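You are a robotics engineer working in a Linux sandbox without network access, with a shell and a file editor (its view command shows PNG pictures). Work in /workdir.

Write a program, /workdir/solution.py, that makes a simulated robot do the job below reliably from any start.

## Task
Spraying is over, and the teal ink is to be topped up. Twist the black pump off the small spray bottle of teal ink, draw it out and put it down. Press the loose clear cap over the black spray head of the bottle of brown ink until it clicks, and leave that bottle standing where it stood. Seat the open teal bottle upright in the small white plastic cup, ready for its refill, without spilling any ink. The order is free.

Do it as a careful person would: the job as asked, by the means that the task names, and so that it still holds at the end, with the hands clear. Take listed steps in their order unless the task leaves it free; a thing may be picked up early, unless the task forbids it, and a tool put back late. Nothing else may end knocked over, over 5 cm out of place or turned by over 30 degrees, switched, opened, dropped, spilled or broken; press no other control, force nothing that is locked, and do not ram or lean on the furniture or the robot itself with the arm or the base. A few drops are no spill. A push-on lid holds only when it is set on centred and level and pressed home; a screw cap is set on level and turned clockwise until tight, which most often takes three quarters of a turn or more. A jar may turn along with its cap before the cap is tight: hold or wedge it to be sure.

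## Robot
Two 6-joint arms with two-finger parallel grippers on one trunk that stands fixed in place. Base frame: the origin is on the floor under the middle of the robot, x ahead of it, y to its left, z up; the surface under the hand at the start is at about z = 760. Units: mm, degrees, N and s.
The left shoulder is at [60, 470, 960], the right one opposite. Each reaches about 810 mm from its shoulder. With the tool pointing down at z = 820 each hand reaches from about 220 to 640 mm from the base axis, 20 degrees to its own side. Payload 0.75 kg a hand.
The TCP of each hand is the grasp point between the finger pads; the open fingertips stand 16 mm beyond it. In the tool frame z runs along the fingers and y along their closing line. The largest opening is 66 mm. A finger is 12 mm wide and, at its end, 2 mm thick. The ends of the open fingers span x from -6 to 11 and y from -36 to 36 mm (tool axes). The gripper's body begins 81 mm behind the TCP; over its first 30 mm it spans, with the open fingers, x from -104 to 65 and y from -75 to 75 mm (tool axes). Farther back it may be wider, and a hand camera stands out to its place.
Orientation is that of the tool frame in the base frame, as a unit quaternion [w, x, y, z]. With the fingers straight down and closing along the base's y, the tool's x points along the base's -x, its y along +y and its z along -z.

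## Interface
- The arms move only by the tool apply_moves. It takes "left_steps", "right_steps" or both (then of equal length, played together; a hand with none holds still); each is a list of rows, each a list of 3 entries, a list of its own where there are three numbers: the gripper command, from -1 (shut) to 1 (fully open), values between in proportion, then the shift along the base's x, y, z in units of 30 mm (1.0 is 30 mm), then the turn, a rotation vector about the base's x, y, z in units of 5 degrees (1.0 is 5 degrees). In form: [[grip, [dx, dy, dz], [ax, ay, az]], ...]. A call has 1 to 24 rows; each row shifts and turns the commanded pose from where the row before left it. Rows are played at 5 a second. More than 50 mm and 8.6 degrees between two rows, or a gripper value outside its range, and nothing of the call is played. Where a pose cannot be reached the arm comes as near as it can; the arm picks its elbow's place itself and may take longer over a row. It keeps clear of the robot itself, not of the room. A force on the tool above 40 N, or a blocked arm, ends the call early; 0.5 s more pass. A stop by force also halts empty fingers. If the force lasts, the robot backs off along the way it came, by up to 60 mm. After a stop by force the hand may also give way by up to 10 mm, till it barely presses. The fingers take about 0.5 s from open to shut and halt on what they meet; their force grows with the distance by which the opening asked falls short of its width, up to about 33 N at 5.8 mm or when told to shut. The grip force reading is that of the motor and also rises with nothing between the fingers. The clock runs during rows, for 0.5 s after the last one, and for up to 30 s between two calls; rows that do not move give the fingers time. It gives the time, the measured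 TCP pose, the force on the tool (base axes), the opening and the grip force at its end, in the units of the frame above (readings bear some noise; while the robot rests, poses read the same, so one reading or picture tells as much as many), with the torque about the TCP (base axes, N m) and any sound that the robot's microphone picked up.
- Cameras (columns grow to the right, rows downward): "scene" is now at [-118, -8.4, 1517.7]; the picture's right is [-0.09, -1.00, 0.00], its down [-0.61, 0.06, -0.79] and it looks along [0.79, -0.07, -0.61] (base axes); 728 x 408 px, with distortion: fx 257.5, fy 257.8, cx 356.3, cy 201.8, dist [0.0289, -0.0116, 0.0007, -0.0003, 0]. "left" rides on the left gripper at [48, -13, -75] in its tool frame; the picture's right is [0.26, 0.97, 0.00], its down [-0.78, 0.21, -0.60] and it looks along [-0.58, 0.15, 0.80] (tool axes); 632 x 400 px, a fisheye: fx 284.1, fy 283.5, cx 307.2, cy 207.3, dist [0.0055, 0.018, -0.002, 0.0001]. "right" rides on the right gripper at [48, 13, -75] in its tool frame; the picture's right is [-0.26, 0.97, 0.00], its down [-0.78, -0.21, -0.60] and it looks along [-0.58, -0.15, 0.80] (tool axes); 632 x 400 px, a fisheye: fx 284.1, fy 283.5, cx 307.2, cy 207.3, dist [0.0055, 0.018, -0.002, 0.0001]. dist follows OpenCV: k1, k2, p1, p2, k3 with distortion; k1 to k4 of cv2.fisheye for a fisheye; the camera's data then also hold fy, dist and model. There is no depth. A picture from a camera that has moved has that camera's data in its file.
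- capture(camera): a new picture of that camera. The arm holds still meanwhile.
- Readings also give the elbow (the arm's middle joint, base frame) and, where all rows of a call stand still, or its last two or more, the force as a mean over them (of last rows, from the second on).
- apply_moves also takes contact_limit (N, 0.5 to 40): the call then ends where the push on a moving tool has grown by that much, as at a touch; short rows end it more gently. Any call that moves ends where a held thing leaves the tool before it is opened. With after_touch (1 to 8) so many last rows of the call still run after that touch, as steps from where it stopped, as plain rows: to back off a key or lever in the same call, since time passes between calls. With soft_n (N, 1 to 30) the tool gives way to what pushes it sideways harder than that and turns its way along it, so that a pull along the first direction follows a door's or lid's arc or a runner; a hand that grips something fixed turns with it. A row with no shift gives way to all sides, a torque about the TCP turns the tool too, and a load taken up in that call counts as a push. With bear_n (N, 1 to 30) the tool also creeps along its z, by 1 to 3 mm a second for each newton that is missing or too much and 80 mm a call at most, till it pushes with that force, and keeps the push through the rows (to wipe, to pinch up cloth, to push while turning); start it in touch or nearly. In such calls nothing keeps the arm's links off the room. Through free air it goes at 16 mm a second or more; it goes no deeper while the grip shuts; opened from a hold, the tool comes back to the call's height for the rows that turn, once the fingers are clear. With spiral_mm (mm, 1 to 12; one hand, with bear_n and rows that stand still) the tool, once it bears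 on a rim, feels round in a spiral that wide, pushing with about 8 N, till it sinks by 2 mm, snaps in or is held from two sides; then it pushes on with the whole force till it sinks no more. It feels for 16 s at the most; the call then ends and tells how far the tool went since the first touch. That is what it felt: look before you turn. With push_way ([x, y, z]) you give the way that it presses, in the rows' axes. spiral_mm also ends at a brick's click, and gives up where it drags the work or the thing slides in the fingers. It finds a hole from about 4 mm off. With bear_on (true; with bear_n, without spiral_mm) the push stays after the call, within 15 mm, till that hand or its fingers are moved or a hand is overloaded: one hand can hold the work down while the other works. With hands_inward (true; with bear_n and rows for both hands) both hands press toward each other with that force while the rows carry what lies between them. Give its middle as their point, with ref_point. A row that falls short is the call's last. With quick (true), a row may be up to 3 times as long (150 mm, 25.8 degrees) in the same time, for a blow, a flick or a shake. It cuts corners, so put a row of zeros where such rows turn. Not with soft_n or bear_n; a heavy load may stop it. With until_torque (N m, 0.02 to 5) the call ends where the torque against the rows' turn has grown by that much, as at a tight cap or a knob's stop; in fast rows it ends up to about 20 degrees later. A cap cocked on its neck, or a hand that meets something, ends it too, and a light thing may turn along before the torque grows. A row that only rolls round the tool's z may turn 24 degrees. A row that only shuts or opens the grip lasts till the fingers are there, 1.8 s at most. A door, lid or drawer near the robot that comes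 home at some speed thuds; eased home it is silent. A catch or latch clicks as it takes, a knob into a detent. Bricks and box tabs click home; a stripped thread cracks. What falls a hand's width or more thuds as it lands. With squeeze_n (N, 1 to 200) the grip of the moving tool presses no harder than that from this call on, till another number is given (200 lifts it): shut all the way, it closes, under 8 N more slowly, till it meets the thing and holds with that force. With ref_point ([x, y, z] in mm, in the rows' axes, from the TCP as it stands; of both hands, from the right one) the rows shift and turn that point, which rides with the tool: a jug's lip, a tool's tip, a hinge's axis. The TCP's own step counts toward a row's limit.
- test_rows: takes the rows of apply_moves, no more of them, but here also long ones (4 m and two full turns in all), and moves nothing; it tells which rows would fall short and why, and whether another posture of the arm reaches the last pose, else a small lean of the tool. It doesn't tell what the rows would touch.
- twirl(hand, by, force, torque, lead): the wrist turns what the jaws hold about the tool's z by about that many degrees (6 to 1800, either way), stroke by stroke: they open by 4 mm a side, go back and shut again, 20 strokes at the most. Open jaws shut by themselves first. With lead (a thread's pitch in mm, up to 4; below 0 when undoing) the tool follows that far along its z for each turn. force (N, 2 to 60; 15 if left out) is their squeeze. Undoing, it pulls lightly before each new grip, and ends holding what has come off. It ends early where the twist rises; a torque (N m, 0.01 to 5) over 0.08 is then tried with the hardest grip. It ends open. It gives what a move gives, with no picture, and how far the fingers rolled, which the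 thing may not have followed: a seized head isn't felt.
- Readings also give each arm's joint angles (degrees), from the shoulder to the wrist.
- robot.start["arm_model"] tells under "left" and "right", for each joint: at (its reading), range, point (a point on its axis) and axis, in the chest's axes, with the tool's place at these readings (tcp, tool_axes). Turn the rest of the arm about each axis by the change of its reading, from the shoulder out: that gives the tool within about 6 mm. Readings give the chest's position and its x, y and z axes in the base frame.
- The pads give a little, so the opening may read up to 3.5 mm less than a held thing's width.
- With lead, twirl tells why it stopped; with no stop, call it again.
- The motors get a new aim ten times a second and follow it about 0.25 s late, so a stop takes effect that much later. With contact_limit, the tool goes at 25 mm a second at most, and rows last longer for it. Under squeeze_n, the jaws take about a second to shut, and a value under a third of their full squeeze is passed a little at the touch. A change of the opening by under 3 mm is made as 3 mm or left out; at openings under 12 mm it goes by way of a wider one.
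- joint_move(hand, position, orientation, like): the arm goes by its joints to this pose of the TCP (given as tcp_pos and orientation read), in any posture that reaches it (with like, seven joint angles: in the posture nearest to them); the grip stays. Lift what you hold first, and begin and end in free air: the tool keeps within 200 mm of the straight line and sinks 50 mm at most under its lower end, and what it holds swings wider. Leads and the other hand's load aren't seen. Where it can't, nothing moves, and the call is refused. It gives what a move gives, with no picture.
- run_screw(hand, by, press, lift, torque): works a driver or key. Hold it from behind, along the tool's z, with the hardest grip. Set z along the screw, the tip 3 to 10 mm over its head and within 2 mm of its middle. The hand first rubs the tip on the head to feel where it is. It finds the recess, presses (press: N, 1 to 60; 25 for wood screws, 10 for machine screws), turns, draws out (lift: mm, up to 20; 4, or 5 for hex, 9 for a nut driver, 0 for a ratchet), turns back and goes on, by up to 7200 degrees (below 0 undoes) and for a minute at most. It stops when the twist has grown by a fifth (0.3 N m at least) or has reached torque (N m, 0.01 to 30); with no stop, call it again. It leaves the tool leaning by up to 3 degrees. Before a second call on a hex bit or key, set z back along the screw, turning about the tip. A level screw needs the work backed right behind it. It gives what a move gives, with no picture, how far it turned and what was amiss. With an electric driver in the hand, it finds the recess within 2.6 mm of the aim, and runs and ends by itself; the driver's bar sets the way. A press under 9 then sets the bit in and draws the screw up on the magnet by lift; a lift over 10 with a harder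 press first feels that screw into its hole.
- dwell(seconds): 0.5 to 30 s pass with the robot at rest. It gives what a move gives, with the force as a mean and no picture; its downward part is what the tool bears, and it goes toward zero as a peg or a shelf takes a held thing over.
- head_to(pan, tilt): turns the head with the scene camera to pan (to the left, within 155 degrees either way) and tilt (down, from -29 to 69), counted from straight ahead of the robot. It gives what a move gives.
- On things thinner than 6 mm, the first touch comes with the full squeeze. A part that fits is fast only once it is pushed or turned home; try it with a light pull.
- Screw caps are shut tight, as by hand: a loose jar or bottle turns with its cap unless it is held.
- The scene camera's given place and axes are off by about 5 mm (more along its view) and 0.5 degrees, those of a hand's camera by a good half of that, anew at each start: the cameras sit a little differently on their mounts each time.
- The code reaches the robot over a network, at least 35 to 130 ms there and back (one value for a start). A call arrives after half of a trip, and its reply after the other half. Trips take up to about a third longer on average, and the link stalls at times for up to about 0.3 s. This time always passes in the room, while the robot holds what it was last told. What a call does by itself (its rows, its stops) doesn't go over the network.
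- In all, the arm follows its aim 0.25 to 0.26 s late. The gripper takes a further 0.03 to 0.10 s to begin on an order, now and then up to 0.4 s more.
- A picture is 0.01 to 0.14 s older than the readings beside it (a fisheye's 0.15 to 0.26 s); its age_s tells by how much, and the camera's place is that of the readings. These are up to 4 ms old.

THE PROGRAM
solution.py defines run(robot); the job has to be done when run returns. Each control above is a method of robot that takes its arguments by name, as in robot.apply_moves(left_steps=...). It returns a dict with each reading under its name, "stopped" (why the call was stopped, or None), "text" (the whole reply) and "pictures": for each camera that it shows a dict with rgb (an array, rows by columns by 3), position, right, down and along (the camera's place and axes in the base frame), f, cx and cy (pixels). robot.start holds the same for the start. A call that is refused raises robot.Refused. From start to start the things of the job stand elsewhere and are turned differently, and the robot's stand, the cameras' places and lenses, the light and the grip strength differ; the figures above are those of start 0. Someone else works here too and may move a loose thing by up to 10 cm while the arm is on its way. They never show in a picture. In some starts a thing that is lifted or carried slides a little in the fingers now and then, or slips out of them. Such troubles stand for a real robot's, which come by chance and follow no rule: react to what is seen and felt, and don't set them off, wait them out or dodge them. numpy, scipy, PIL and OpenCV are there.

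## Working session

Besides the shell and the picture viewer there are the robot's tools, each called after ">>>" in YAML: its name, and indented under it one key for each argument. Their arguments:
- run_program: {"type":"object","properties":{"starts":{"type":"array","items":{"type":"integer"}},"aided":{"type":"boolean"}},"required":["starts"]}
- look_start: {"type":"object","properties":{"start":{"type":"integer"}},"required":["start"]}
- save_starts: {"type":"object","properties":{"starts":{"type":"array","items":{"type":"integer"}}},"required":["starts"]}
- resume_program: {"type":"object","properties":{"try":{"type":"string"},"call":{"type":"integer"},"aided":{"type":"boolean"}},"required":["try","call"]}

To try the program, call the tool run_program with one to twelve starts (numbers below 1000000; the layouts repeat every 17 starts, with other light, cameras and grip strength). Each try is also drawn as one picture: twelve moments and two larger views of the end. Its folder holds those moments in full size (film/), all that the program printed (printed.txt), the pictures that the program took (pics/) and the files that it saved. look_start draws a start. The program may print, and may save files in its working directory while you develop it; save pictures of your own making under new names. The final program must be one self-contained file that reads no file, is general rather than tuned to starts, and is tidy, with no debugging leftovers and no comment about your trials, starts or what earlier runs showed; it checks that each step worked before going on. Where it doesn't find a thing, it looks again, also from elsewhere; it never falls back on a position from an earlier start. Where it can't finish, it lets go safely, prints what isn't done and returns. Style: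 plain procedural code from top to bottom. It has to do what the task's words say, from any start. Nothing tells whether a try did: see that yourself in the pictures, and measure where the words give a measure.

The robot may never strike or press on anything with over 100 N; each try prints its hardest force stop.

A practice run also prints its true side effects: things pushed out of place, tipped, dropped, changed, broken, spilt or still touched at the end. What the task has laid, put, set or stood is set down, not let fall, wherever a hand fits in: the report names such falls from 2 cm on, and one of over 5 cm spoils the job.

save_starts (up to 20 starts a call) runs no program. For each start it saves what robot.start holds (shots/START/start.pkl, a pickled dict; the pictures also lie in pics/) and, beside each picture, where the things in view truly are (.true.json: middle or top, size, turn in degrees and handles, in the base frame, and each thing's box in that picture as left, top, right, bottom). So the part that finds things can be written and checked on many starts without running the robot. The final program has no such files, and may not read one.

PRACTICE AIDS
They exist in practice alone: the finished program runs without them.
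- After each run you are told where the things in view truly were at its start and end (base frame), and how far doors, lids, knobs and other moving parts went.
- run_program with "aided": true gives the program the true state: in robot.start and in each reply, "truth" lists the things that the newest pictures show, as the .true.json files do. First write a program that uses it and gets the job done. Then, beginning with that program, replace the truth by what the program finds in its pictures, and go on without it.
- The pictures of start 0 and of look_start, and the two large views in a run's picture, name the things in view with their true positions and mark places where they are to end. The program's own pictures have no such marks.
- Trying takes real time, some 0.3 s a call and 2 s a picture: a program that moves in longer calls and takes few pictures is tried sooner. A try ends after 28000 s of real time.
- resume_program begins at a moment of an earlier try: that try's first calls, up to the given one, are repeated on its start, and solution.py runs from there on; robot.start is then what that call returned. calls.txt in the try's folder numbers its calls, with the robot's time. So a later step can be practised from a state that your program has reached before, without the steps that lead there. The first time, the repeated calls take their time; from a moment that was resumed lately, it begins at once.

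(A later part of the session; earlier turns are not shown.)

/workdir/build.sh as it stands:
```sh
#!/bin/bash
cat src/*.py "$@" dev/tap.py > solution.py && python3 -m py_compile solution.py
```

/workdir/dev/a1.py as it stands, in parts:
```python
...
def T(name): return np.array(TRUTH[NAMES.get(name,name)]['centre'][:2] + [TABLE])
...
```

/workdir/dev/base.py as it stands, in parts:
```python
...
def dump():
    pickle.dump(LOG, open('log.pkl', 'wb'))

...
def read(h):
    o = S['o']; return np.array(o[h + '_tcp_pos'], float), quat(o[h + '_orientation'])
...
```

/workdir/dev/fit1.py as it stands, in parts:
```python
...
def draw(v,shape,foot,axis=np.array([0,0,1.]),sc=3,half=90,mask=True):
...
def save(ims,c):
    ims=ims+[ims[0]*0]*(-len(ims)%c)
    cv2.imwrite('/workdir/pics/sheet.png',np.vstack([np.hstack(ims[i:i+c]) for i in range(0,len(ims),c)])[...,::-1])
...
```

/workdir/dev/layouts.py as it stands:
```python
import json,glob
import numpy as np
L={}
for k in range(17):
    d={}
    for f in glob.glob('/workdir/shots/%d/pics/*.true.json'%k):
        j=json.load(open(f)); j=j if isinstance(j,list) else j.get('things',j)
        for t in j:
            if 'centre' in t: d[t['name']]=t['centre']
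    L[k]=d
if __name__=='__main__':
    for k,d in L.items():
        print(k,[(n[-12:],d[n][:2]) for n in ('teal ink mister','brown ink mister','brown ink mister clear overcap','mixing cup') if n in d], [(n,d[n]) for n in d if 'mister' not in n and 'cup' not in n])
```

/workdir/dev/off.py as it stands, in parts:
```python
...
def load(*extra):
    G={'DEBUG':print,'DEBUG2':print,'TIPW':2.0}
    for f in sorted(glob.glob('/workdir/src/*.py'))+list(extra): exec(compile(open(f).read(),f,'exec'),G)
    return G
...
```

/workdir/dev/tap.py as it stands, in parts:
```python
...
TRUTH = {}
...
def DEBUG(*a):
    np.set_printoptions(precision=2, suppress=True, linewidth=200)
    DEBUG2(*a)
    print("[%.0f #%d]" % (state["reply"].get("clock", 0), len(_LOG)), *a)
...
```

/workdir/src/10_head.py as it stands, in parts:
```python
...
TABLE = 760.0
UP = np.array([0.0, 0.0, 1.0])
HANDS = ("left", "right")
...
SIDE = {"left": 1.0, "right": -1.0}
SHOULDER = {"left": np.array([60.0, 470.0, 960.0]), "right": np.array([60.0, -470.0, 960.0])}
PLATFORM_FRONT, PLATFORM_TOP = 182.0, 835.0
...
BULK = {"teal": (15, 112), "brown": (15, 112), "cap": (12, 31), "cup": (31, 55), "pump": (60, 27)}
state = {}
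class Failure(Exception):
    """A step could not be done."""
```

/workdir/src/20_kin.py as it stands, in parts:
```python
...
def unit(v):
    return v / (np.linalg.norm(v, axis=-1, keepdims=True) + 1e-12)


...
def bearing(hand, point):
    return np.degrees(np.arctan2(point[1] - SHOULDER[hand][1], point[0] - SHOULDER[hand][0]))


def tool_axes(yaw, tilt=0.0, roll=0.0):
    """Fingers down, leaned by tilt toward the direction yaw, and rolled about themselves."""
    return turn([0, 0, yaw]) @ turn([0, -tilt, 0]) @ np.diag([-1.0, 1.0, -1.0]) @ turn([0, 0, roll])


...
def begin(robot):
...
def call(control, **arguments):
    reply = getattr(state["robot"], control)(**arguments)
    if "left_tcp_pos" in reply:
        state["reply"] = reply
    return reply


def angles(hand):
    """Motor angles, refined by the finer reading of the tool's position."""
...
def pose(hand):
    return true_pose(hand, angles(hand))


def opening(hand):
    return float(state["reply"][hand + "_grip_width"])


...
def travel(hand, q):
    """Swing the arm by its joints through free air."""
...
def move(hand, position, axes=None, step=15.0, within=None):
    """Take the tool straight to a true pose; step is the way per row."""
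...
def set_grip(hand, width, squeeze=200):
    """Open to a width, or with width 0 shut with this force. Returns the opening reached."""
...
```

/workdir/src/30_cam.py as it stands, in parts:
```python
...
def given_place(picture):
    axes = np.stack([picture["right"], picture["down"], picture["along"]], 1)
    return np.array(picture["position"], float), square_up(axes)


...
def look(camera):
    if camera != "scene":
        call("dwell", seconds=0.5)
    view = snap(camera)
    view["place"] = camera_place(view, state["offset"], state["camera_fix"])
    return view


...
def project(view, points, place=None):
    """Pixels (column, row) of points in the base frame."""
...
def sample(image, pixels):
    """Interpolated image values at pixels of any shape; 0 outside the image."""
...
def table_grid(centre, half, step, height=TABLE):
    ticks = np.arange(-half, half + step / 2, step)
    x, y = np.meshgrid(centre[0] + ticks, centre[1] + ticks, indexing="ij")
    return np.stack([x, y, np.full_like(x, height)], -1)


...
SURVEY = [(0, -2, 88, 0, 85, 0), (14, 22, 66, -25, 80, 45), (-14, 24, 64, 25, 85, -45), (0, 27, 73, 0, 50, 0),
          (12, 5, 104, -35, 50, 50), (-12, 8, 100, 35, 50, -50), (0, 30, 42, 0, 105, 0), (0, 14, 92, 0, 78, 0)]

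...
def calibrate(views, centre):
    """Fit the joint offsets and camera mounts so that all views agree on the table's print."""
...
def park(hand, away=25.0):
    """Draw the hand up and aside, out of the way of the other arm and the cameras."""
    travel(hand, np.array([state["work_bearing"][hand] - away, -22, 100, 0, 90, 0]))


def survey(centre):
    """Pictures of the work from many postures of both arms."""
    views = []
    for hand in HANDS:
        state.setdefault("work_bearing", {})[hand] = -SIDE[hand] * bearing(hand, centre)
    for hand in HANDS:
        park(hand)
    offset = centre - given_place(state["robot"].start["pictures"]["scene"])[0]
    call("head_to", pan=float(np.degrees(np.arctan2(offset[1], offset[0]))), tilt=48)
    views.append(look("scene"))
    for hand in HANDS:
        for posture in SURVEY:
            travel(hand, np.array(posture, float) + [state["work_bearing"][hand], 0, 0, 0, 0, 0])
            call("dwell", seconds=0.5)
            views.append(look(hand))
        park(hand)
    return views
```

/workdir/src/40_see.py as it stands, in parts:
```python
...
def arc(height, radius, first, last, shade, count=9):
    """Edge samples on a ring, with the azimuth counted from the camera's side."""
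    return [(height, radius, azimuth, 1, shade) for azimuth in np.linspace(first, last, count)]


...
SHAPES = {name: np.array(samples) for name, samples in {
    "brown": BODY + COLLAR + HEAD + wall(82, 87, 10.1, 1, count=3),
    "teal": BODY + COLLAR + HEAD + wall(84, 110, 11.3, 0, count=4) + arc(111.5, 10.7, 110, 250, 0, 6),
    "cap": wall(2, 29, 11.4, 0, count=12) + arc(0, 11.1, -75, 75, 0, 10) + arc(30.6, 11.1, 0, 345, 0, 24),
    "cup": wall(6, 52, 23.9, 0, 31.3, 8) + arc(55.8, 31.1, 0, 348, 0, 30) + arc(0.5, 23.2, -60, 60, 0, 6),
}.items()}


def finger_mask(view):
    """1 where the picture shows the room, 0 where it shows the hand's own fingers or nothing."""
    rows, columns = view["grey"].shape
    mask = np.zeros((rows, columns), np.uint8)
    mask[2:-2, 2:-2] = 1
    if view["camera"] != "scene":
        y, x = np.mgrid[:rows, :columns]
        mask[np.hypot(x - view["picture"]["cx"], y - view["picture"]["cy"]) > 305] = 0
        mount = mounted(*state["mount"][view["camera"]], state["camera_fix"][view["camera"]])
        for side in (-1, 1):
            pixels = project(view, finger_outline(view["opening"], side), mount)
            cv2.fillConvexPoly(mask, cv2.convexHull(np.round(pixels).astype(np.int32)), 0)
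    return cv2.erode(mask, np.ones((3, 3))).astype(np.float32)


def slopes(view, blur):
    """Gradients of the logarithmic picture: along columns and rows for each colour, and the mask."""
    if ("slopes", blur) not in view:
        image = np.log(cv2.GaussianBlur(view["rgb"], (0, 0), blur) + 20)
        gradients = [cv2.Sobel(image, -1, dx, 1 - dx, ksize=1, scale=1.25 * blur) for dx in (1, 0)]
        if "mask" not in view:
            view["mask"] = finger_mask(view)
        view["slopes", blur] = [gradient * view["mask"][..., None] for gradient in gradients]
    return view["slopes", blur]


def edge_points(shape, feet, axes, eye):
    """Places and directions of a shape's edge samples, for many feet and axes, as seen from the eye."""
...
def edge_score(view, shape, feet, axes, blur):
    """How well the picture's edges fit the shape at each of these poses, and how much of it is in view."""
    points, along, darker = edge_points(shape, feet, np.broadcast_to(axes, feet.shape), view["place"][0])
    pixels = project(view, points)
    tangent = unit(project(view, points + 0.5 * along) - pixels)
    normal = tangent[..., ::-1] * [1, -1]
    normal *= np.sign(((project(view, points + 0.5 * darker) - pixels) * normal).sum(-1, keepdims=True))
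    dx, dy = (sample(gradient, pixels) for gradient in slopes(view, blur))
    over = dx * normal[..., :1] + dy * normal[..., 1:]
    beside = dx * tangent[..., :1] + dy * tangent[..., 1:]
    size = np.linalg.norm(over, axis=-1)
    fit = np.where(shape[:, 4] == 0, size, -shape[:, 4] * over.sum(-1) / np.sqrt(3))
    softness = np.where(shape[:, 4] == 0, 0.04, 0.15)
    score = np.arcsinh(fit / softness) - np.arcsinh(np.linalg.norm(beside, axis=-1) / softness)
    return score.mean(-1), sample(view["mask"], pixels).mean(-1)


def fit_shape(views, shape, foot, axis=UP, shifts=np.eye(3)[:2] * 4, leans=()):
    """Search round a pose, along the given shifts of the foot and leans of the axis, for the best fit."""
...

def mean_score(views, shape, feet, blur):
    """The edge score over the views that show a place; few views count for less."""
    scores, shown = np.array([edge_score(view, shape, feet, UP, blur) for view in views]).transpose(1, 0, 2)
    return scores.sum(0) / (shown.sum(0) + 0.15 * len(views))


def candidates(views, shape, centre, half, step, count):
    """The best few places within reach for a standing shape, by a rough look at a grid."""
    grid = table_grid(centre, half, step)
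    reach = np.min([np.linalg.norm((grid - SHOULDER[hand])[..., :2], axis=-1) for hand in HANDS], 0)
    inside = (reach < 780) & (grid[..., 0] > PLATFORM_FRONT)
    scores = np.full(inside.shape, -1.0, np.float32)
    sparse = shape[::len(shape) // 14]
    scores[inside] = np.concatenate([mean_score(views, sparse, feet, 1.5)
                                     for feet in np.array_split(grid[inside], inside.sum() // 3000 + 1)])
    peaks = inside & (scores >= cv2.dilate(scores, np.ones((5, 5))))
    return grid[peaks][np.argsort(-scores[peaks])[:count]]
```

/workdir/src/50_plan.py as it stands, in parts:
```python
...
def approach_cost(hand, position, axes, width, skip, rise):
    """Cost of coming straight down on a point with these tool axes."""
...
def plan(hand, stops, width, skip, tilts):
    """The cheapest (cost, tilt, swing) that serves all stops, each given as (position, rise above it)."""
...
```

```bash
cd /workdir && python3 - <<'EOF'
p=open('src/40_see.py').read()
a=p.index('def mean_score')
p=p[:a]+'''def mean_score(views, shape, feet, blur):
    """The edge score of standing places over the views that show them; near views count for more."""
    total, weights = np.zeros(len(feet)), np.zeros(len(feet))
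    for view in views:
        near = 1 / (1 + (np.linalg.norm(feet - view["place"][0], axis=1) / 380) ** 4)
        seen = (sample(view_mask(view), project(view, feet + shape[:, 0].mean() * UP)) > 0.5) & (near > 0.08)
        if seen.any():
            score, shown = edge_score(view, shape, feet[seen], UP, blur)
            total[seen] += near[seen] * score
            weights[seen] += near[seen] * shown
    return total / (weights + 0.1 * len(views) ** 0.8)


def ink_tint(views, foot):
    """Above 0 where the ink and the label's rings are brown, below 0 where they are teal."""
    tints = []
    for view in views:
        points = edge_points(np.array(arc(6, 15, -40, 40, 0) + arc(48.8, 15.1, -40, 40, 0)), foot[None], UP[None],
                             view["place"][0])[0][0]
        pixels = project(view, points)
        colours = sample(view["rgb"] / np.median(view["rgb"][::4, ::4], (0, 1)), pixels)
        tints += [(red - green) / (red + green + 0.1) for red, green, _ in colours[sample(view_mask(view), pixels) > 0.99]]
    return np.mean(tints) if tints else 0.0


def search(name, views, centre, half):
    """Where a thing stands within a square of the table, or None."""
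    shape = SHAPES[name]
    step = 4.0 if len(views) > 3 else 2.5
    grid = table_grid(centre, half, step)
    reach = np.min([np.linalg.norm((grid - SHOULDER[hand])[..., :2], axis=-1) for hand in HANDS], 0)
    inside = (reach < 790) & (grid[..., 0] > PLATFORM_FRONT)
    for other, foot in state["things"].items():
        if other != name and other in SHAPES:
            inside &= np.linalg.norm(grid - foot, axis=-1) > 20
    scores = np.full(inside.shape, -1.0, np.float32)
    scores[inside] = mean_score(views, shape[::len(shape) // 14], grid[inside], 1.5 if len(views) > 3 else 2.5)
    peaks = inside & (scores >= cv2.dilate(scores, np.ones((5, 5))))
    places = grid[peaks][np.argsort(-scores[peaks])[:40], None] + table_grid((0, 0), 0.75 * step, step / 4, 0).reshape(-1, 3)
    scores = mean_score(views, shape, places.reshape(-1, 3), 1.0).reshape(len(places), -1)
    for best in np.argsort(-scores.max(1)):
        foot, score = places[best, scores[best].argmax()], scores[best].max()
        DEBUG("search", name, foot, score, ink_tint(views, foot) if name in INK else "", "next", np.sort(scores.max(1))[::-1][:4])
        if score < SURE[name]:
            break
        if name not in INK or INK[name] * ink_tint(views, foot) > 0:
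            return foot
    return None


'''
p=p.replace('''def finger_mask(view):
    """1 where the picture shows the room, 0 where it shows the hand's own fingers or nothing."""
    rows,''','''SURE = {"brown": 0.35, "teal": 0.35, "cap": 0.55, "cup": 0.5}
INK = {"brown": 1, "teal": -1}


def view_mask(view):
    """1 where the picture shows the room, 0 where it shows the hand's own fingers or nothing."""
    if "mask" in view:
        return view["mask"]
    rows,''').replace("}.items()}\n\n\nSURE","}.items()}\nSURE")
p=p.replace("    return cv2.erode(mask, np.ones((3, 3))).astype(np.float32)",'    view["mask"] = cv2.erode(mask, np.ones((3, 3))).astype(np.float32)\n    return view["mask"]')
p=p.replace('''        if "mask" not in view:
            view["mask"] = finger_mask(view)
''','').replace('gradient * view["mask"][..., None]','gradient * view_mask(view)[..., None]').replace('sample(view["mask"], pixels).mean(-1)','sample(view_mask(view), pixels).mean(-1)')
open('src/40_see.py','w').write(p)
for f in ('dev/fit1.py','dev/icp.py'):
    s=open(f).read().replace('finger_mask','view_mask'); open(f,'w').write(s)
c=open('src/30_cam.py').read()
c=c.replace("(0, 30, 42, 0, 105, 0), (0, 14, 92, 0, 78, 0)]","(0, 30, 42, 0, 105, 0), (0, 14, 92, 0, 78, 0),\n          (15, -8, 104, 0, 106, 0), (-15, -4, 112, 0, 92, 0)]")
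c=c.replace("            call(\"dwell\", seconds=0.5)\n            views.append(look(hand))","            views.append(look(hand))")
c=c.replace('call("dwell", seconds=0.5)','call("dwell", seconds=0.6)')
a=c.index('def survey(centre)')
c=c[:a]+'''def work_centre():
    """The middle of the work: the stretch of table before the printed mat."""
    start_pan = state["reply"]["head pan, tilt"][0]
    for pan in (0, 40, -40, 80, -80):
        call("head_to", pan=start_pan + pan, tilt=45)
        view = look("scene")
        grid = table_grid((500, 0), 1200, 10)
        red, green, blue = np.moveaxis(sample(view["rgb"] / np.median(view["rgb"], (0, 1)), project(view, grid)), -1, 0)
        mat = (np.minimum(green, blue) > 1.35 * red + 0.05) & ((grid - view["place"][0]) @ view["place"][1][:, 2] > 300)
        count, labels = cv2.connectedComponents(cv2.dilate(mat.astype(np.uint8), np.ones((7, 7))))
        if count > 1 and np.bincount(labels[mat]).max() > 250:
            middle = grid[mat & (labels == np.bincount(labels[mat]).argmax())].mean(0)
            return middle - 270 * unit(middle * [1, 1, 0]), middle
    raise Failure("the work mat is not in sight")


def survey(centre):
    """Pictures of the work from many postures of both arms."""
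    state["work_bearing"] = {hand: -SIDE[hand] * bearing(hand, centre) for hand in HANDS}
    for hand in HANDS:
        park(hand)
    offset = centre - given_place(state["robot"].start["pictures"]["scene"])[0]
    call("head_to", pan=float(np.degrees(np.arctan2(offset[1], offset[0]))), tilt=48)
    views = [look("scene")]
    for hand in HANDS:
        for posture in SURVEY:
            travel(hand, np.array(posture, float) + [state["work_bearing"][hand], 0, 0, 0, 0, 0])
            views.append(look(hand))
        park(hand)
    return views


'''
open('src/30_cam.py','w').write(c)
EOF
cat > dev/mat.py <<'EOF'
from off import *
from layouts import L as LAY
G=load(); st=G['state']
for k in range(17):
    s=pickle.load(open('/workdir/shots/%d/start.pkl'%k,'rb'))
    class R:
        start=s
        def head_to(self,**k): return s
        def capture(self,camera): return s
    G['begin'](R())
    try: print(k,G['work_centre'](),np.mean([LAY[k][n][:2] for n in ('teal ink mister','brown ink mister','mixing cup')],0))
    except Exception as e: print(k,e)
for q in G['SURVEY']:
    p,a,_=G['forward']('left',np.array(q,float)+[0,0,0,0,0,0]); pts=p+G['hand_outline'](66)@a.T; print(q,p,pts.min(0))
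EOF
cd dev && python3 mat.py
```

```text
0 (array([386.99,  12.57, 760.  ]), array([656.85,  21.34, 760.  ])) [424.33  27.  ]
1 (array([434.95,  76.66, 760.  ]), array([700.85, 123.53, 760.  ])) [475.67  29.33]
2 (array([364.47,  19.74, 760.  ]), array([634.08,  34.34, 760.  ])) [419.33  24.  ]
3 (array([501.96, -16.2 , 760.  ]), array([771.82, -24.91, 760.  ])) [504.33  10.67]
4 (array([437.37,  72.55, 760.  ]), array([703.73, 116.74, 760.  ])) [478.    33.33]
5 (array([354.11, 389.15, 760.  ]), array([535.83, 588.85, 760.  ])) [390.67 353.67]
6 the work mat is not in sight
7 (array([403.92,   3.98, 760.  ]), array([673.91,   6.64, 760.  ])) [412.67  18.  ]
8 (array([369.54,  31.29, 760.  ]), array([638.57,  54.07, 760.  ])) [413.  22.]
9 (array([478.9 ,   0.17, 760.  ]), array([748.9 ,   0.26, 760.  ])) [463.   9.]
10 (array([445.76,  56.26, 760.  ]), array([713.63,  90.07, 760.  ])) [465.33  36.  ]
11 (array([543.95,  63.01, 760.  ]), array([812.16,  94.08, 760.  ])) [467.    20.67]
12 (array([400.54,  27.16, 760.  ]), array([669.92,  45.43, 760.  ])) [419.   -30.67]
13 (array([391.96,  84.47, 760.  ]), array([655.9 , 141.35, 760.  ])) [414.67  29.33]
14 (array([464.75,  42.95, 760.  ]), array([733.6,  67.8, 760. ])) [474.33  26.33]
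15 (array([473.29,  39.1 , 760.  ]), array([742.38,  61.33, 760.  ])) [446.    18.67]
16 (array([480.77,  63.55, 760.  ]), array([748.44,  98.94, 760.  ])) [475.    55.67]
(0, -2, 88, 0, 85, 0) [ 439.69  470.05 1085.53] [ 359.75  395.02 1068.31]
(14, 22, 66, -25, 80, 45) [ 573.41  427.76 1049.36] [ 467.29  313.11 1025.49]
(-14, 24, 64, 25, 85, -45) [ 565.58  509.33 1040.67] [ 474.64  469.21 1015.11]
(0, 27, 73, 0, 50, 0) [644.72 470.03 975.21] [514.26 395.   956.85]
(12, 5, 104, -35, 50, 50) [518.26 462.4  995.75] [379.98 350.69 972.12]
(-12, 8, 100, 35, 50, -50) [537.57 481.77 997.26] [396.86 436.19 973.96]
(0, 30, 42, 0, 105, 0) [ 557.47  470.03 1083.19] [ 487.22  395.   1066.74]
(0, 14, 92, 0, 78, 0) [464.93 470.04 954.7 ] [404.76 395.01 938.32]
(15, -8, 104, 0, 106, 0) [ 292.65  407.72 1048.76] [ 251.21  319.24 1031.66]
(-15, -4, 112, 0, 92, 0) [306.85 536.2  982.98] [262.49 465.55 965.88]
```

```bash
cd /workdir/dev && python3 - <<'EOF'
from off import *
import cv2
G=load(); ims=[]
for k in range(17):
    s=pickle.load(open('/workdir/shots/%d/start.pkl'%k,'rb')); p=s['pictures']['scene']; v={'picture':p,'rgb':np.float32(p['rgb']),'place':G['given_place'](p)}
    grid=G['table_grid']((500,0),1200,10)
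    r,g,b=np.moveaxis(G['sample'](v['rgb']/np.median(v['rgb'],(0,1)),G['project'](v,grid)),-1,0)
    front=(grid-v['place'][0])@v['place'][1][:,2]>300
    out=[]
    for th in (1.15,1.25,1.35,1.5):
        m=(np.minimum(g,b)>th*r+.05)&front; n,lab=cv2.connectedComponents(cv2.dilate(m.astype(np.uint8),np.ones((7,7)))); c=np.sort(np.bincount(lab[m],minlength=3))[::-1]; out.append(c[:2].tolist())
    print(k,out)
EOF
```

```text
0 [[1331, 47], [1120, 15], [590, 3], [42, 0]]
1 [[1068, 19], [941, 12], [762, 1], [113, 20]]
2 [[1399, 190], [1249, 35], [1057, 1], [42, 12]]
3 [[1460, 194], [1340, 39], [1169, 17], [71, 1]]
4 [[1324, 221], [1098, 71], [954, 35], [69, 2]]
5 [[1974, 1], [1697, 0], [1531, 0], [553, 0]]
6 [[857, 0], [641, 0], [226, 7], [10, 9]]
7 [[1498, 121], [1315, 31], [1212, 25], [106, 6]]
8 [[1274, 98], [1091, 28], [799, 53], [55, 1]]
9 [[1574, 213], [1438, 48], [1235, 0], [99, 2]]
10 [[1272, 0], [1091, 0], [862, 0], [61, 4]]
11 [[1325, 45], [1211, 5], [306, 0], [48, 0]]
12 [[1344, 195], [1212, 115], [1077, 28], [202, 0]]
13 [[1284, 0], [1079, 0], [758, 0], [57, 4]]
14 [[1163, 206], [1015, 39], [833, 9], [41, 11]]
15 [[1118, 57], [932, 11], [450, 4], [44, 1]]
16 [[1596, 8], [1433, 0], [1240, 0], [127, 24]]
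```

```bash
cd /workdir && sed -i 's/> 1.35 \* red + 0.05/> 1.2 * red + 0.05/; s/max() > 250:/max() > 350:/' src/30_cam.py && cat > dev/lib.py <<'EOF'
NAMES={'teal':'teal ink mister','brown':'brown ink mister','cap':'brown ink mister clear overcap','cup':'mixing cup','pump':'teal ink mister pump collar'}
def TT(*names):
    DEBUG('   truth',[(n,t['centre'],t.get('tilt'),t.get('yaw')) for n in names for t in [TRUTH.get(NAMES.get(n,n))] if t])
def show(hand):
    r=state['reply']; DEBUG(hand,'pose',pose(hand)[0],'F',r[hand+'_contact_force'],'T',r[hand+'_torque'],'w',opening(hand),'gf',r[hand+'_grip_force'],'e',angles(hand)-state['command'][hand])
def checkpoint(tag):
    S={k:v for k,v in state.items() if k not in ('robot','views')}
    _pickle.dump(S,open('ck_%s.pkl'%tag,'wb')); DEBUG('CHECKPOINT',tag,'call',len(_LOG)-1)
def restore(robot,run,tag):
    state.clear(); state.update(_pickle.load(open('/workdir/runs/%s/ck_%s.pkl'%(run,tag),'rb'))); state['robot']=robot
EOF
cat > src/55_moves.py <<'EOF'
# ---------------------------------------------------------------- moving among the things

def high_point(hand, position, axes):
    """A pose that the arm can take well above this one, drawn in toward the shoulder if need be."""
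    inward = unit((SHOULDER[hand] - position) * [1, 1, 0])
    options = []
    for way in range(0, 200, 20):
        point = np.r_[(position + way * inward)[:2], max(position[2], TABLE + 195)]
        q, cost = posture(hand, point, axes)
        options.append((cost + way / 8, way, point, q))
    cost, _, point, q = min(options)
    if q is None:
        raise Failure("the %s hand cannot get above %s" % (hand, np.round(position)))
    return point, q


def rise(hand):
    position, axes = pose(hand)
    if position[2] < TABLE + 190:
        point = high_point(hand, position, axes)[0]
        if position[2] < TABLE + 130 and np.linalg.norm((point - position)[:2]) > 10:
            move(hand, np.r_[position[:2], TABLE + 140], axes, step=30)
        move(hand, point, axes, step=30)


def reach_over(hand, position, axes):
    """Bring the hand over the things and down to a pose."""
    rise(hand)
    point, q = high_point(hand, position, axes)
    travel(hand, q)
    if position[2] < TABLE + 130 and np.linalg.norm((point - position)[:2]) > 10:
        move(hand, np.r_[position[:2], TABLE + 140], axes, step=30)
    move(hand, position, axes, step=30)


EOF
cat > dev/a2.py <<'EOF'
def setup(robot):
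    begin(robot)
    centre, mat = work_centre()
    views = survey(centre); calibrate(views, (centre + mat) / 2)
    for name in ('brown','teal','cup','cap'):
        state['things'][name] = search(name, views[1:], centre, 420)
    TT('brown','teal','cup','cap')
def side_view(hand, name, swing):
    foot=state['things'][name]; best=(1e3,)
    for tilt in (25,35,45):
        for turn_by in (70,-70,50,-50,35,-35):
            axes=tool_axes(bearing(hand,foot)+swing+turn_by,tilt); p=foot+BULK[name][1]*UP-62*axes[:,2]
            cost=approach_cost(hand,p,axes,66,(),30)+(70-abs(turn_by))/2
            if cost<best[0]: best=(cost,p,axes)
    reach_over(hand,*best[1:]); return look(hand)
def run(robot):
    setup(robot); th=state['things']; hand='left'
    cost,tilt,swing=plan(hand,[(th['cap']+22*UP,120),(th['brown']+103*UP,40)],52,('cap','brown'),range(-20,51,5)); DEBUG('plan',cost,tilt,swing)
    vb=side_view(hand,'brown',swing); DEBUG('brown side',fit_shape([vb],SHAPES['brown'],th['brown']))
    v1=side_view(hand,'cap',swing); DEBUG('cap side',fit_shape([v1],SHAPES['cap'],th['cap']))
    axes=tool_axes(bearing(hand,th['cap'])+swing,tilt)
    reach_over(hand,th['cap']+22*UP-50*axes[:,2],axes); v2=look(hand); DEBUG('cap main',fit_shape([v2],SHAPES['cap'],th['cap']))
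    f,_,s=fit_shape([v1,v2],SHAPES['cap'],th['cap'],shifts=np.eye(3)*2.5); DEBUG('cap both',f,s); th['cap']=f
    set_grip(hand,50); move(hand,f+22*UP,axes,step=10,within=.8); v3=look(hand)
    f,_,s=fit_shape([v1,v3],SHAPES['cap'],f,shifts=np.eye(3)*1.5); DEBUG('cap near',f,s)
    set_grip(hand,0,25); show(hand); p,a=pose(hand); held=a.T@(f-p)*[1,0,1]; DEBUG('held',held); TT('cap')
    v=look(hand); f2,_,s=fit_shape([v],SHAPES['cap'],p+a@held,shifts=np.eye(3)[:2]); DEBUG('held seen',a.T@(f2-p),s)
    move(hand,p+125*UP); v=look(hand); p,a=pose(hand); f2,ax,s=fit_shape([v],SHAPES['cap'],p+a@held,shifts=np.eye(3)); DEBUG('held seen',a.T@(f2-p),s)
    axes=tool_axes(bearing(hand,th['brown'])+swing,tilt)
    move(hand,th['brown']+118*UP-axes@held,axes); v=look(hand); DEBUG('brown main',fit_shape([v],SHAPES['brown'],th['brown']))
    f,_,s=fit_shape([v,vb],SHAPES['brown'],th['brown'],shifts=np.eye(3)*2.5); DEBUG('brown both',f,s); th['brown']=f
    # observer
    yaw=bearing(hand,f)+swing+90; ax=tool_axes(yaw,62); p=f+92*UP-50*ax[:,2]; DEBUG('observer',posture('right',p,ax)); reach_over('right',p,ax)
    move(hand,f+110*UP-axes@held,axes,within=.7); move(hand,f+92*UP-axes@held,axes,step=6,within=.5)
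    look('left'); look('right'); TT('cap','brown'); show(hand)
    state['x']=(held,axes); checkpoint('over')
EOF
./build.sh dev/lib.py dev/a2.py
```

```text
(no output)
```

>>> run_program:
  starts: [0]
  aided: true

```text
start 0: the program crashed; ended at 126 s after 107 calls; force stops 0; side effects: brown mister overcap is still touched; picture: runs/009_start0/film.png
truly, at the start (base frame, mm): teal ink mister middle [420.0, -150.0, 797.0], turned -90.0 degrees; brown ink mister pump collar middle [420.0, 0.0, 806.0], turned -90.0 degrees; mixing cup top [433.0, 231.0, 764.0], turned 154.0 degrees; teal ink mister spray head middle [420.0, -150.0, 859.0], slid to -0.0 (shut 0.0, open 5.0); teal ink mister clear overcap middle [420.0, -150.0, 856.0], turned -90.0 degrees; teal ink mister pump collar middle [420.0, -150.0, 806.0], turned -90.0 degrees; brown ink mister spray head middle [420.0, 0.0, 859.0], slid to -0.0 (shut 0.0, open 5.0); brown ink mister clear overcap middle [330.0, 100.0, 775.0], turned -90.0 degrees; brown ink mister middle [420.0, 0.0, 797.0], turned -90.0 degrees; mixing cup middle [433.0, 231.0, 788.0], turned 154.0 degrees; felt wax dauber middle [550.0, -380.0, 793.0], turned -90.0 degrees
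truly, at the end (base frame, mm): teal ink mister middle [420.0, -150.0, 797.0], turned -90.0 degrees; brown ink mister pump collar middle [420.0, 0.0, 806.0], turned -90.0 degrees; mixing cup top [433.0, 231.0, 764.0], turned 154.0 degrees; brown ink mister clear overcap middle [421.0, 1.0, 894.0], turned -89.0 degrees; brown ink mister spray head middle [420.0, 0.0, 859.0], slid to -0.0 (shut 0.0, open 5.0); brown ink mister middle [420.0, 0.0, 797.0], turned -90.0 degrees; teal ink mister clear overcap middle [420.0, -150.0, 856.0], turned -90.0 degrees; teal ink mister pump collar middle [420.0, -150.0, 806.0], turned -90.0 degrees; mixing cup middle [433.0, 231.0, 788.0], turned 154.0 degrees; filigree diamond ornament middle [651.0, 153.0, 763.0], turned -90.0 degrees; keyhole ornament middle [668.0, 185.0, 763.0], turned -90.0 degrees; scroll ornament middle [700.0, 142.0, 763.0], turned -90.0 degrees; silicone craft mat middle [725.0, 90.0, 760.0], turned -90.0 degrees; paint-stained paper sheet middle [684.0, 180.0, 762.0], its own corners [[532.0, 280.0, 761.0], [540.0, 70.0, 761.0], [828.0, 86.0, 778.0], [829.0, 290.0, 765.0]], 100% lying open; acanthus leaf ornament middle [682.0, 222.0, 764.0], turned -90.0 degrees; clock dial ornament middle [725.0, 178.0, 763.0], turned -90.0 degrees
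truly, parts that move: teal ink mister spray head slides from 0 (shut) to 5 (open) mm: -0 at the start, -0 to -0 on the way, -0 at the end; brown ink mister spray head slides from 0 (shut) to 5 (open) mm: -0 at the start, -0 to -0 on the way, -0 at the end
[64 #69] plan 12.015315486917835 15 0
[89 #74] brown side (array([416.54,   1.56, 760.  ]), array([0., 0., 1.]), np.float64(1.4093738996179406))
[95 #81] cap side (array([325.09, 100.98, 760.  ]), array([0., 0., 1.]), np.float64(0.9531873006318751))
[104 #88] cap main (array([327.08, 101.57, 760.  ]), array([0., 0., 1.]), np.float64(1.1428740835756883))
[104 #88] cap both [327.8  101.27 758.28] 1.0466255196497842
[112 #96] cap near [326.31 101.78 759.55] 1.1277095688762675
[114 #97] left pose [328.42 101.84 779.76] F [-2.2, 3.9, 0.7] T [-0.25, -0.1, 0.01] w 23.5 gf 21.9 e [-0.03  1.12  0.37 -0.41  0.09  0.4 ]
[114 #97] held [ 6.29 -0.   19.24]
[114 #97]    truth [('cap', [332.0, 101.0, 776.0], 0, -91.0)]
[115 #99] held seen [ 5.55  1.1  19.43] 0.6773482532263198
[120 #103] held seen [ 4.88  1.89 19.95] 0.6397434980499072
[126 #107] brown main (array([416.82,   1.19, 760.  ]), array([0., 0., 1.]), np.float64(1.2090054797401024))
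[126 #107] brown both [417.03   1.43 759.22] 1.3292237515306695
[126 #107] observer (array([  60.65,   26.96,  112.91, -128.45,   28.66,  147.56]), np.float64(17.11147742785105))
cpu 25.134507111
Traceback (most recent call last):
  File "solution.py", line 828, in run
    _run(_Tap(robot))
    ~~~~^^^^^^^^^^^^^
  File "solution.py", line 791, in run
    yaw=bearing(hand,f)+swing+90; ax=tool_axes(yaw,62); p=f+92*UP-50*ax[:,2]; DEBUG('observer',posture('right',p,ax)); reach_over('right',p,ax)
                                                                                                                       ~~~~~~~~~~^^^^^^^^^^^^^^
  File "solution.py", line 743, in reach_over
    travel(hand, q)
    ~~~~~~^^^^^^^^^
  File "solution.py", line 162, in travel
    reply = call("joint_move", hand=hand, position=position.tolist(), orientation=[w, x, y, z],
  File "solution.py", line 126, in call
    reply = getattr(state["robot"], control)(**arguments)
  File "solution.py", line 819, in g
    o = f(**k); _LOG.append((n, k, o)); _note(o)
Refused: it found no way there; nothing moved
```

```bash
cd /workdir/dev && cat ../runs/009_start0/fine.txt | cut -c1-150 | sed -n 1,40p && python3 - <<'EOF'
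from fit1 import *
L,views,truth=restore(G,'/workdir/runs/009_start0'); ims=[]
for v in views[-4:]:
    p,a=G['true_pose']('left',v['q']); f=p+a@np.array([6.29,0,19.24])
    if v is views[-4]: f=np.array([326.31,101.78,759.55])
    im=draw(v,G['SHAPES']['cap'],f,sc=4.5,half=70); ims.append(im)
save(ims,2)
EOF
```

```text
[64 #69] calibration {'left': 4153, 'right': 4097, 'scene': 370} [[ 0.12  0.13 -0.45 -0.83  2.25 -2.98]
 [ 1.06  0.48 -0.25 -2.36  0.14 -0.98]
 [-0.26 -0.43  2.74  0.02 -0.11  0.05]
 [-1.25 -2.21  3.36  0.13 -0.04  0.18]
 [ 0.74 -2.8   0.92  0.69 -0.12  0.04]] median 0.17422176461910327 tips [-0.3 -0.2  0.3  0.1 -0.5 -0.1  0.3 -0.1] [[[218.3, 127.0], [400.8, 170.4]], [
[64 #69] search brown [417.02   1.81 760.  ] 1.1023991183792297 0.15267767 next [ 1.1   0.87 -0.   -0.03]
[64 #69] search teal [ 417.02 -148.19  760.  ] 0.8872010390203315 -0.03855271 next [ 0.89  0.   -0.01 -0.02]
[64 #69] search cup [430.02 232.81 760.  ] 1.1253682611843094  next [1.13 0.27 0.27 0.27]
[64 #69] search cap [326.02 100.81 760.  ] 1.0083046384578778  next [1.01 0.3  0.29 0.28]
[64 #69]    truth [('brown', [420.0, 0.0, 797.0], 0, -90.0), ('teal', [420.0, -150.0, 797.0], 0, -90.0), ('cup', [433.0, 231.0, 788.0], 0, 154.0), ('c
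[64 #69] plan 12.015315486917835 15 0
[88 #72]    moved left [ 2.  -0.1  1.5]
[89 #74] brown side (array([416.54,   1.56, 760.  ]), array([0., 0., 1.]), np.float64(1.4093738996179406))
[91 #76]    moved left [ 1.2 -0.1  0.3]
[94 #79]    moved left [1.1 0.9 0.5]
[95 #81] cap side (array([325.09, 100.98, 760.  ]), array([0., 0., 1.]), np.float64(0.9531873006318751))
[98 #83]    moved left [ 1.5  0.3 -0. ]
[102 #86]    moved left [-1.5  0.   0.9]
[104 #88] cap main (array([327.08, 101.57, 760.  ]), array([0., 0., 1.]), np.float64(1.1428740835756883))
[104 #88] cap both [327.8  101.27 758.28] 1.0466255196497842
[107 #90]    settle left [-1.  -0.5  0.9] 0.41 [ 0.07 -0.23  0.26  0.37 -0.29 -0.51]
[108 #91]    settle left [-0.4  0.9  0.7] 0.19 [ 0.05 -0.25  0.34 -0.33 -0.21  0.39]
[109 #92]    settle left [0.3 0.4 1.1] 0.34 [ 0.05 -0.24  0.22 -0.53 -0.21  0.59]
[110 #93]    settle left [0.1 0.1 0.6] 0.39 [ 0.12 -0.15  0.15 -0.64 -0.2   0.89]
[110 #94]    moved left [-0.7  0.3  0.5]
[112 #96] cap near [326.31 101.78 759.55] 1.1277095688762675
[114 #97] left pose [328.42 101.84 779.76] F [-2.2, 3.9, 0.7] T [-0.25, -0.1, 0.01] w 23.5 gf 21.9 e [-0.03  1.12  0.37 -0.41  0.09  0.4 ]
[114 #97] held [ 6.29 -0.   19.24]
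[114 #97]    truth [('cap', [332.0, 101.0, 776.0], 0, -91.0)]
[115 #99] held seen [ 5.55  1.1  19.43] 0.6773482532263198
[119 #101]    moved left [ 0.9 -0.1  0.7]
[120 #103] held seen [ 4.88  1.89 19.95] 0.6397434980499072
[124 #105]    moved left [-0.4 -1.1  0.4]
[126 #107] brown main (array([416.82,   1.19, 760.  ]), array([0., 0., 1.]), np.float64(1.2090054797401024))
[126 #107] brown both [417.03   1.43 759.22] 1.3292237515306695
[126 #107] observer (array([  60.65,   26.96,  112.91, -128.45,   28.66,  147.56]), np.float64(17.11147742785105))
```

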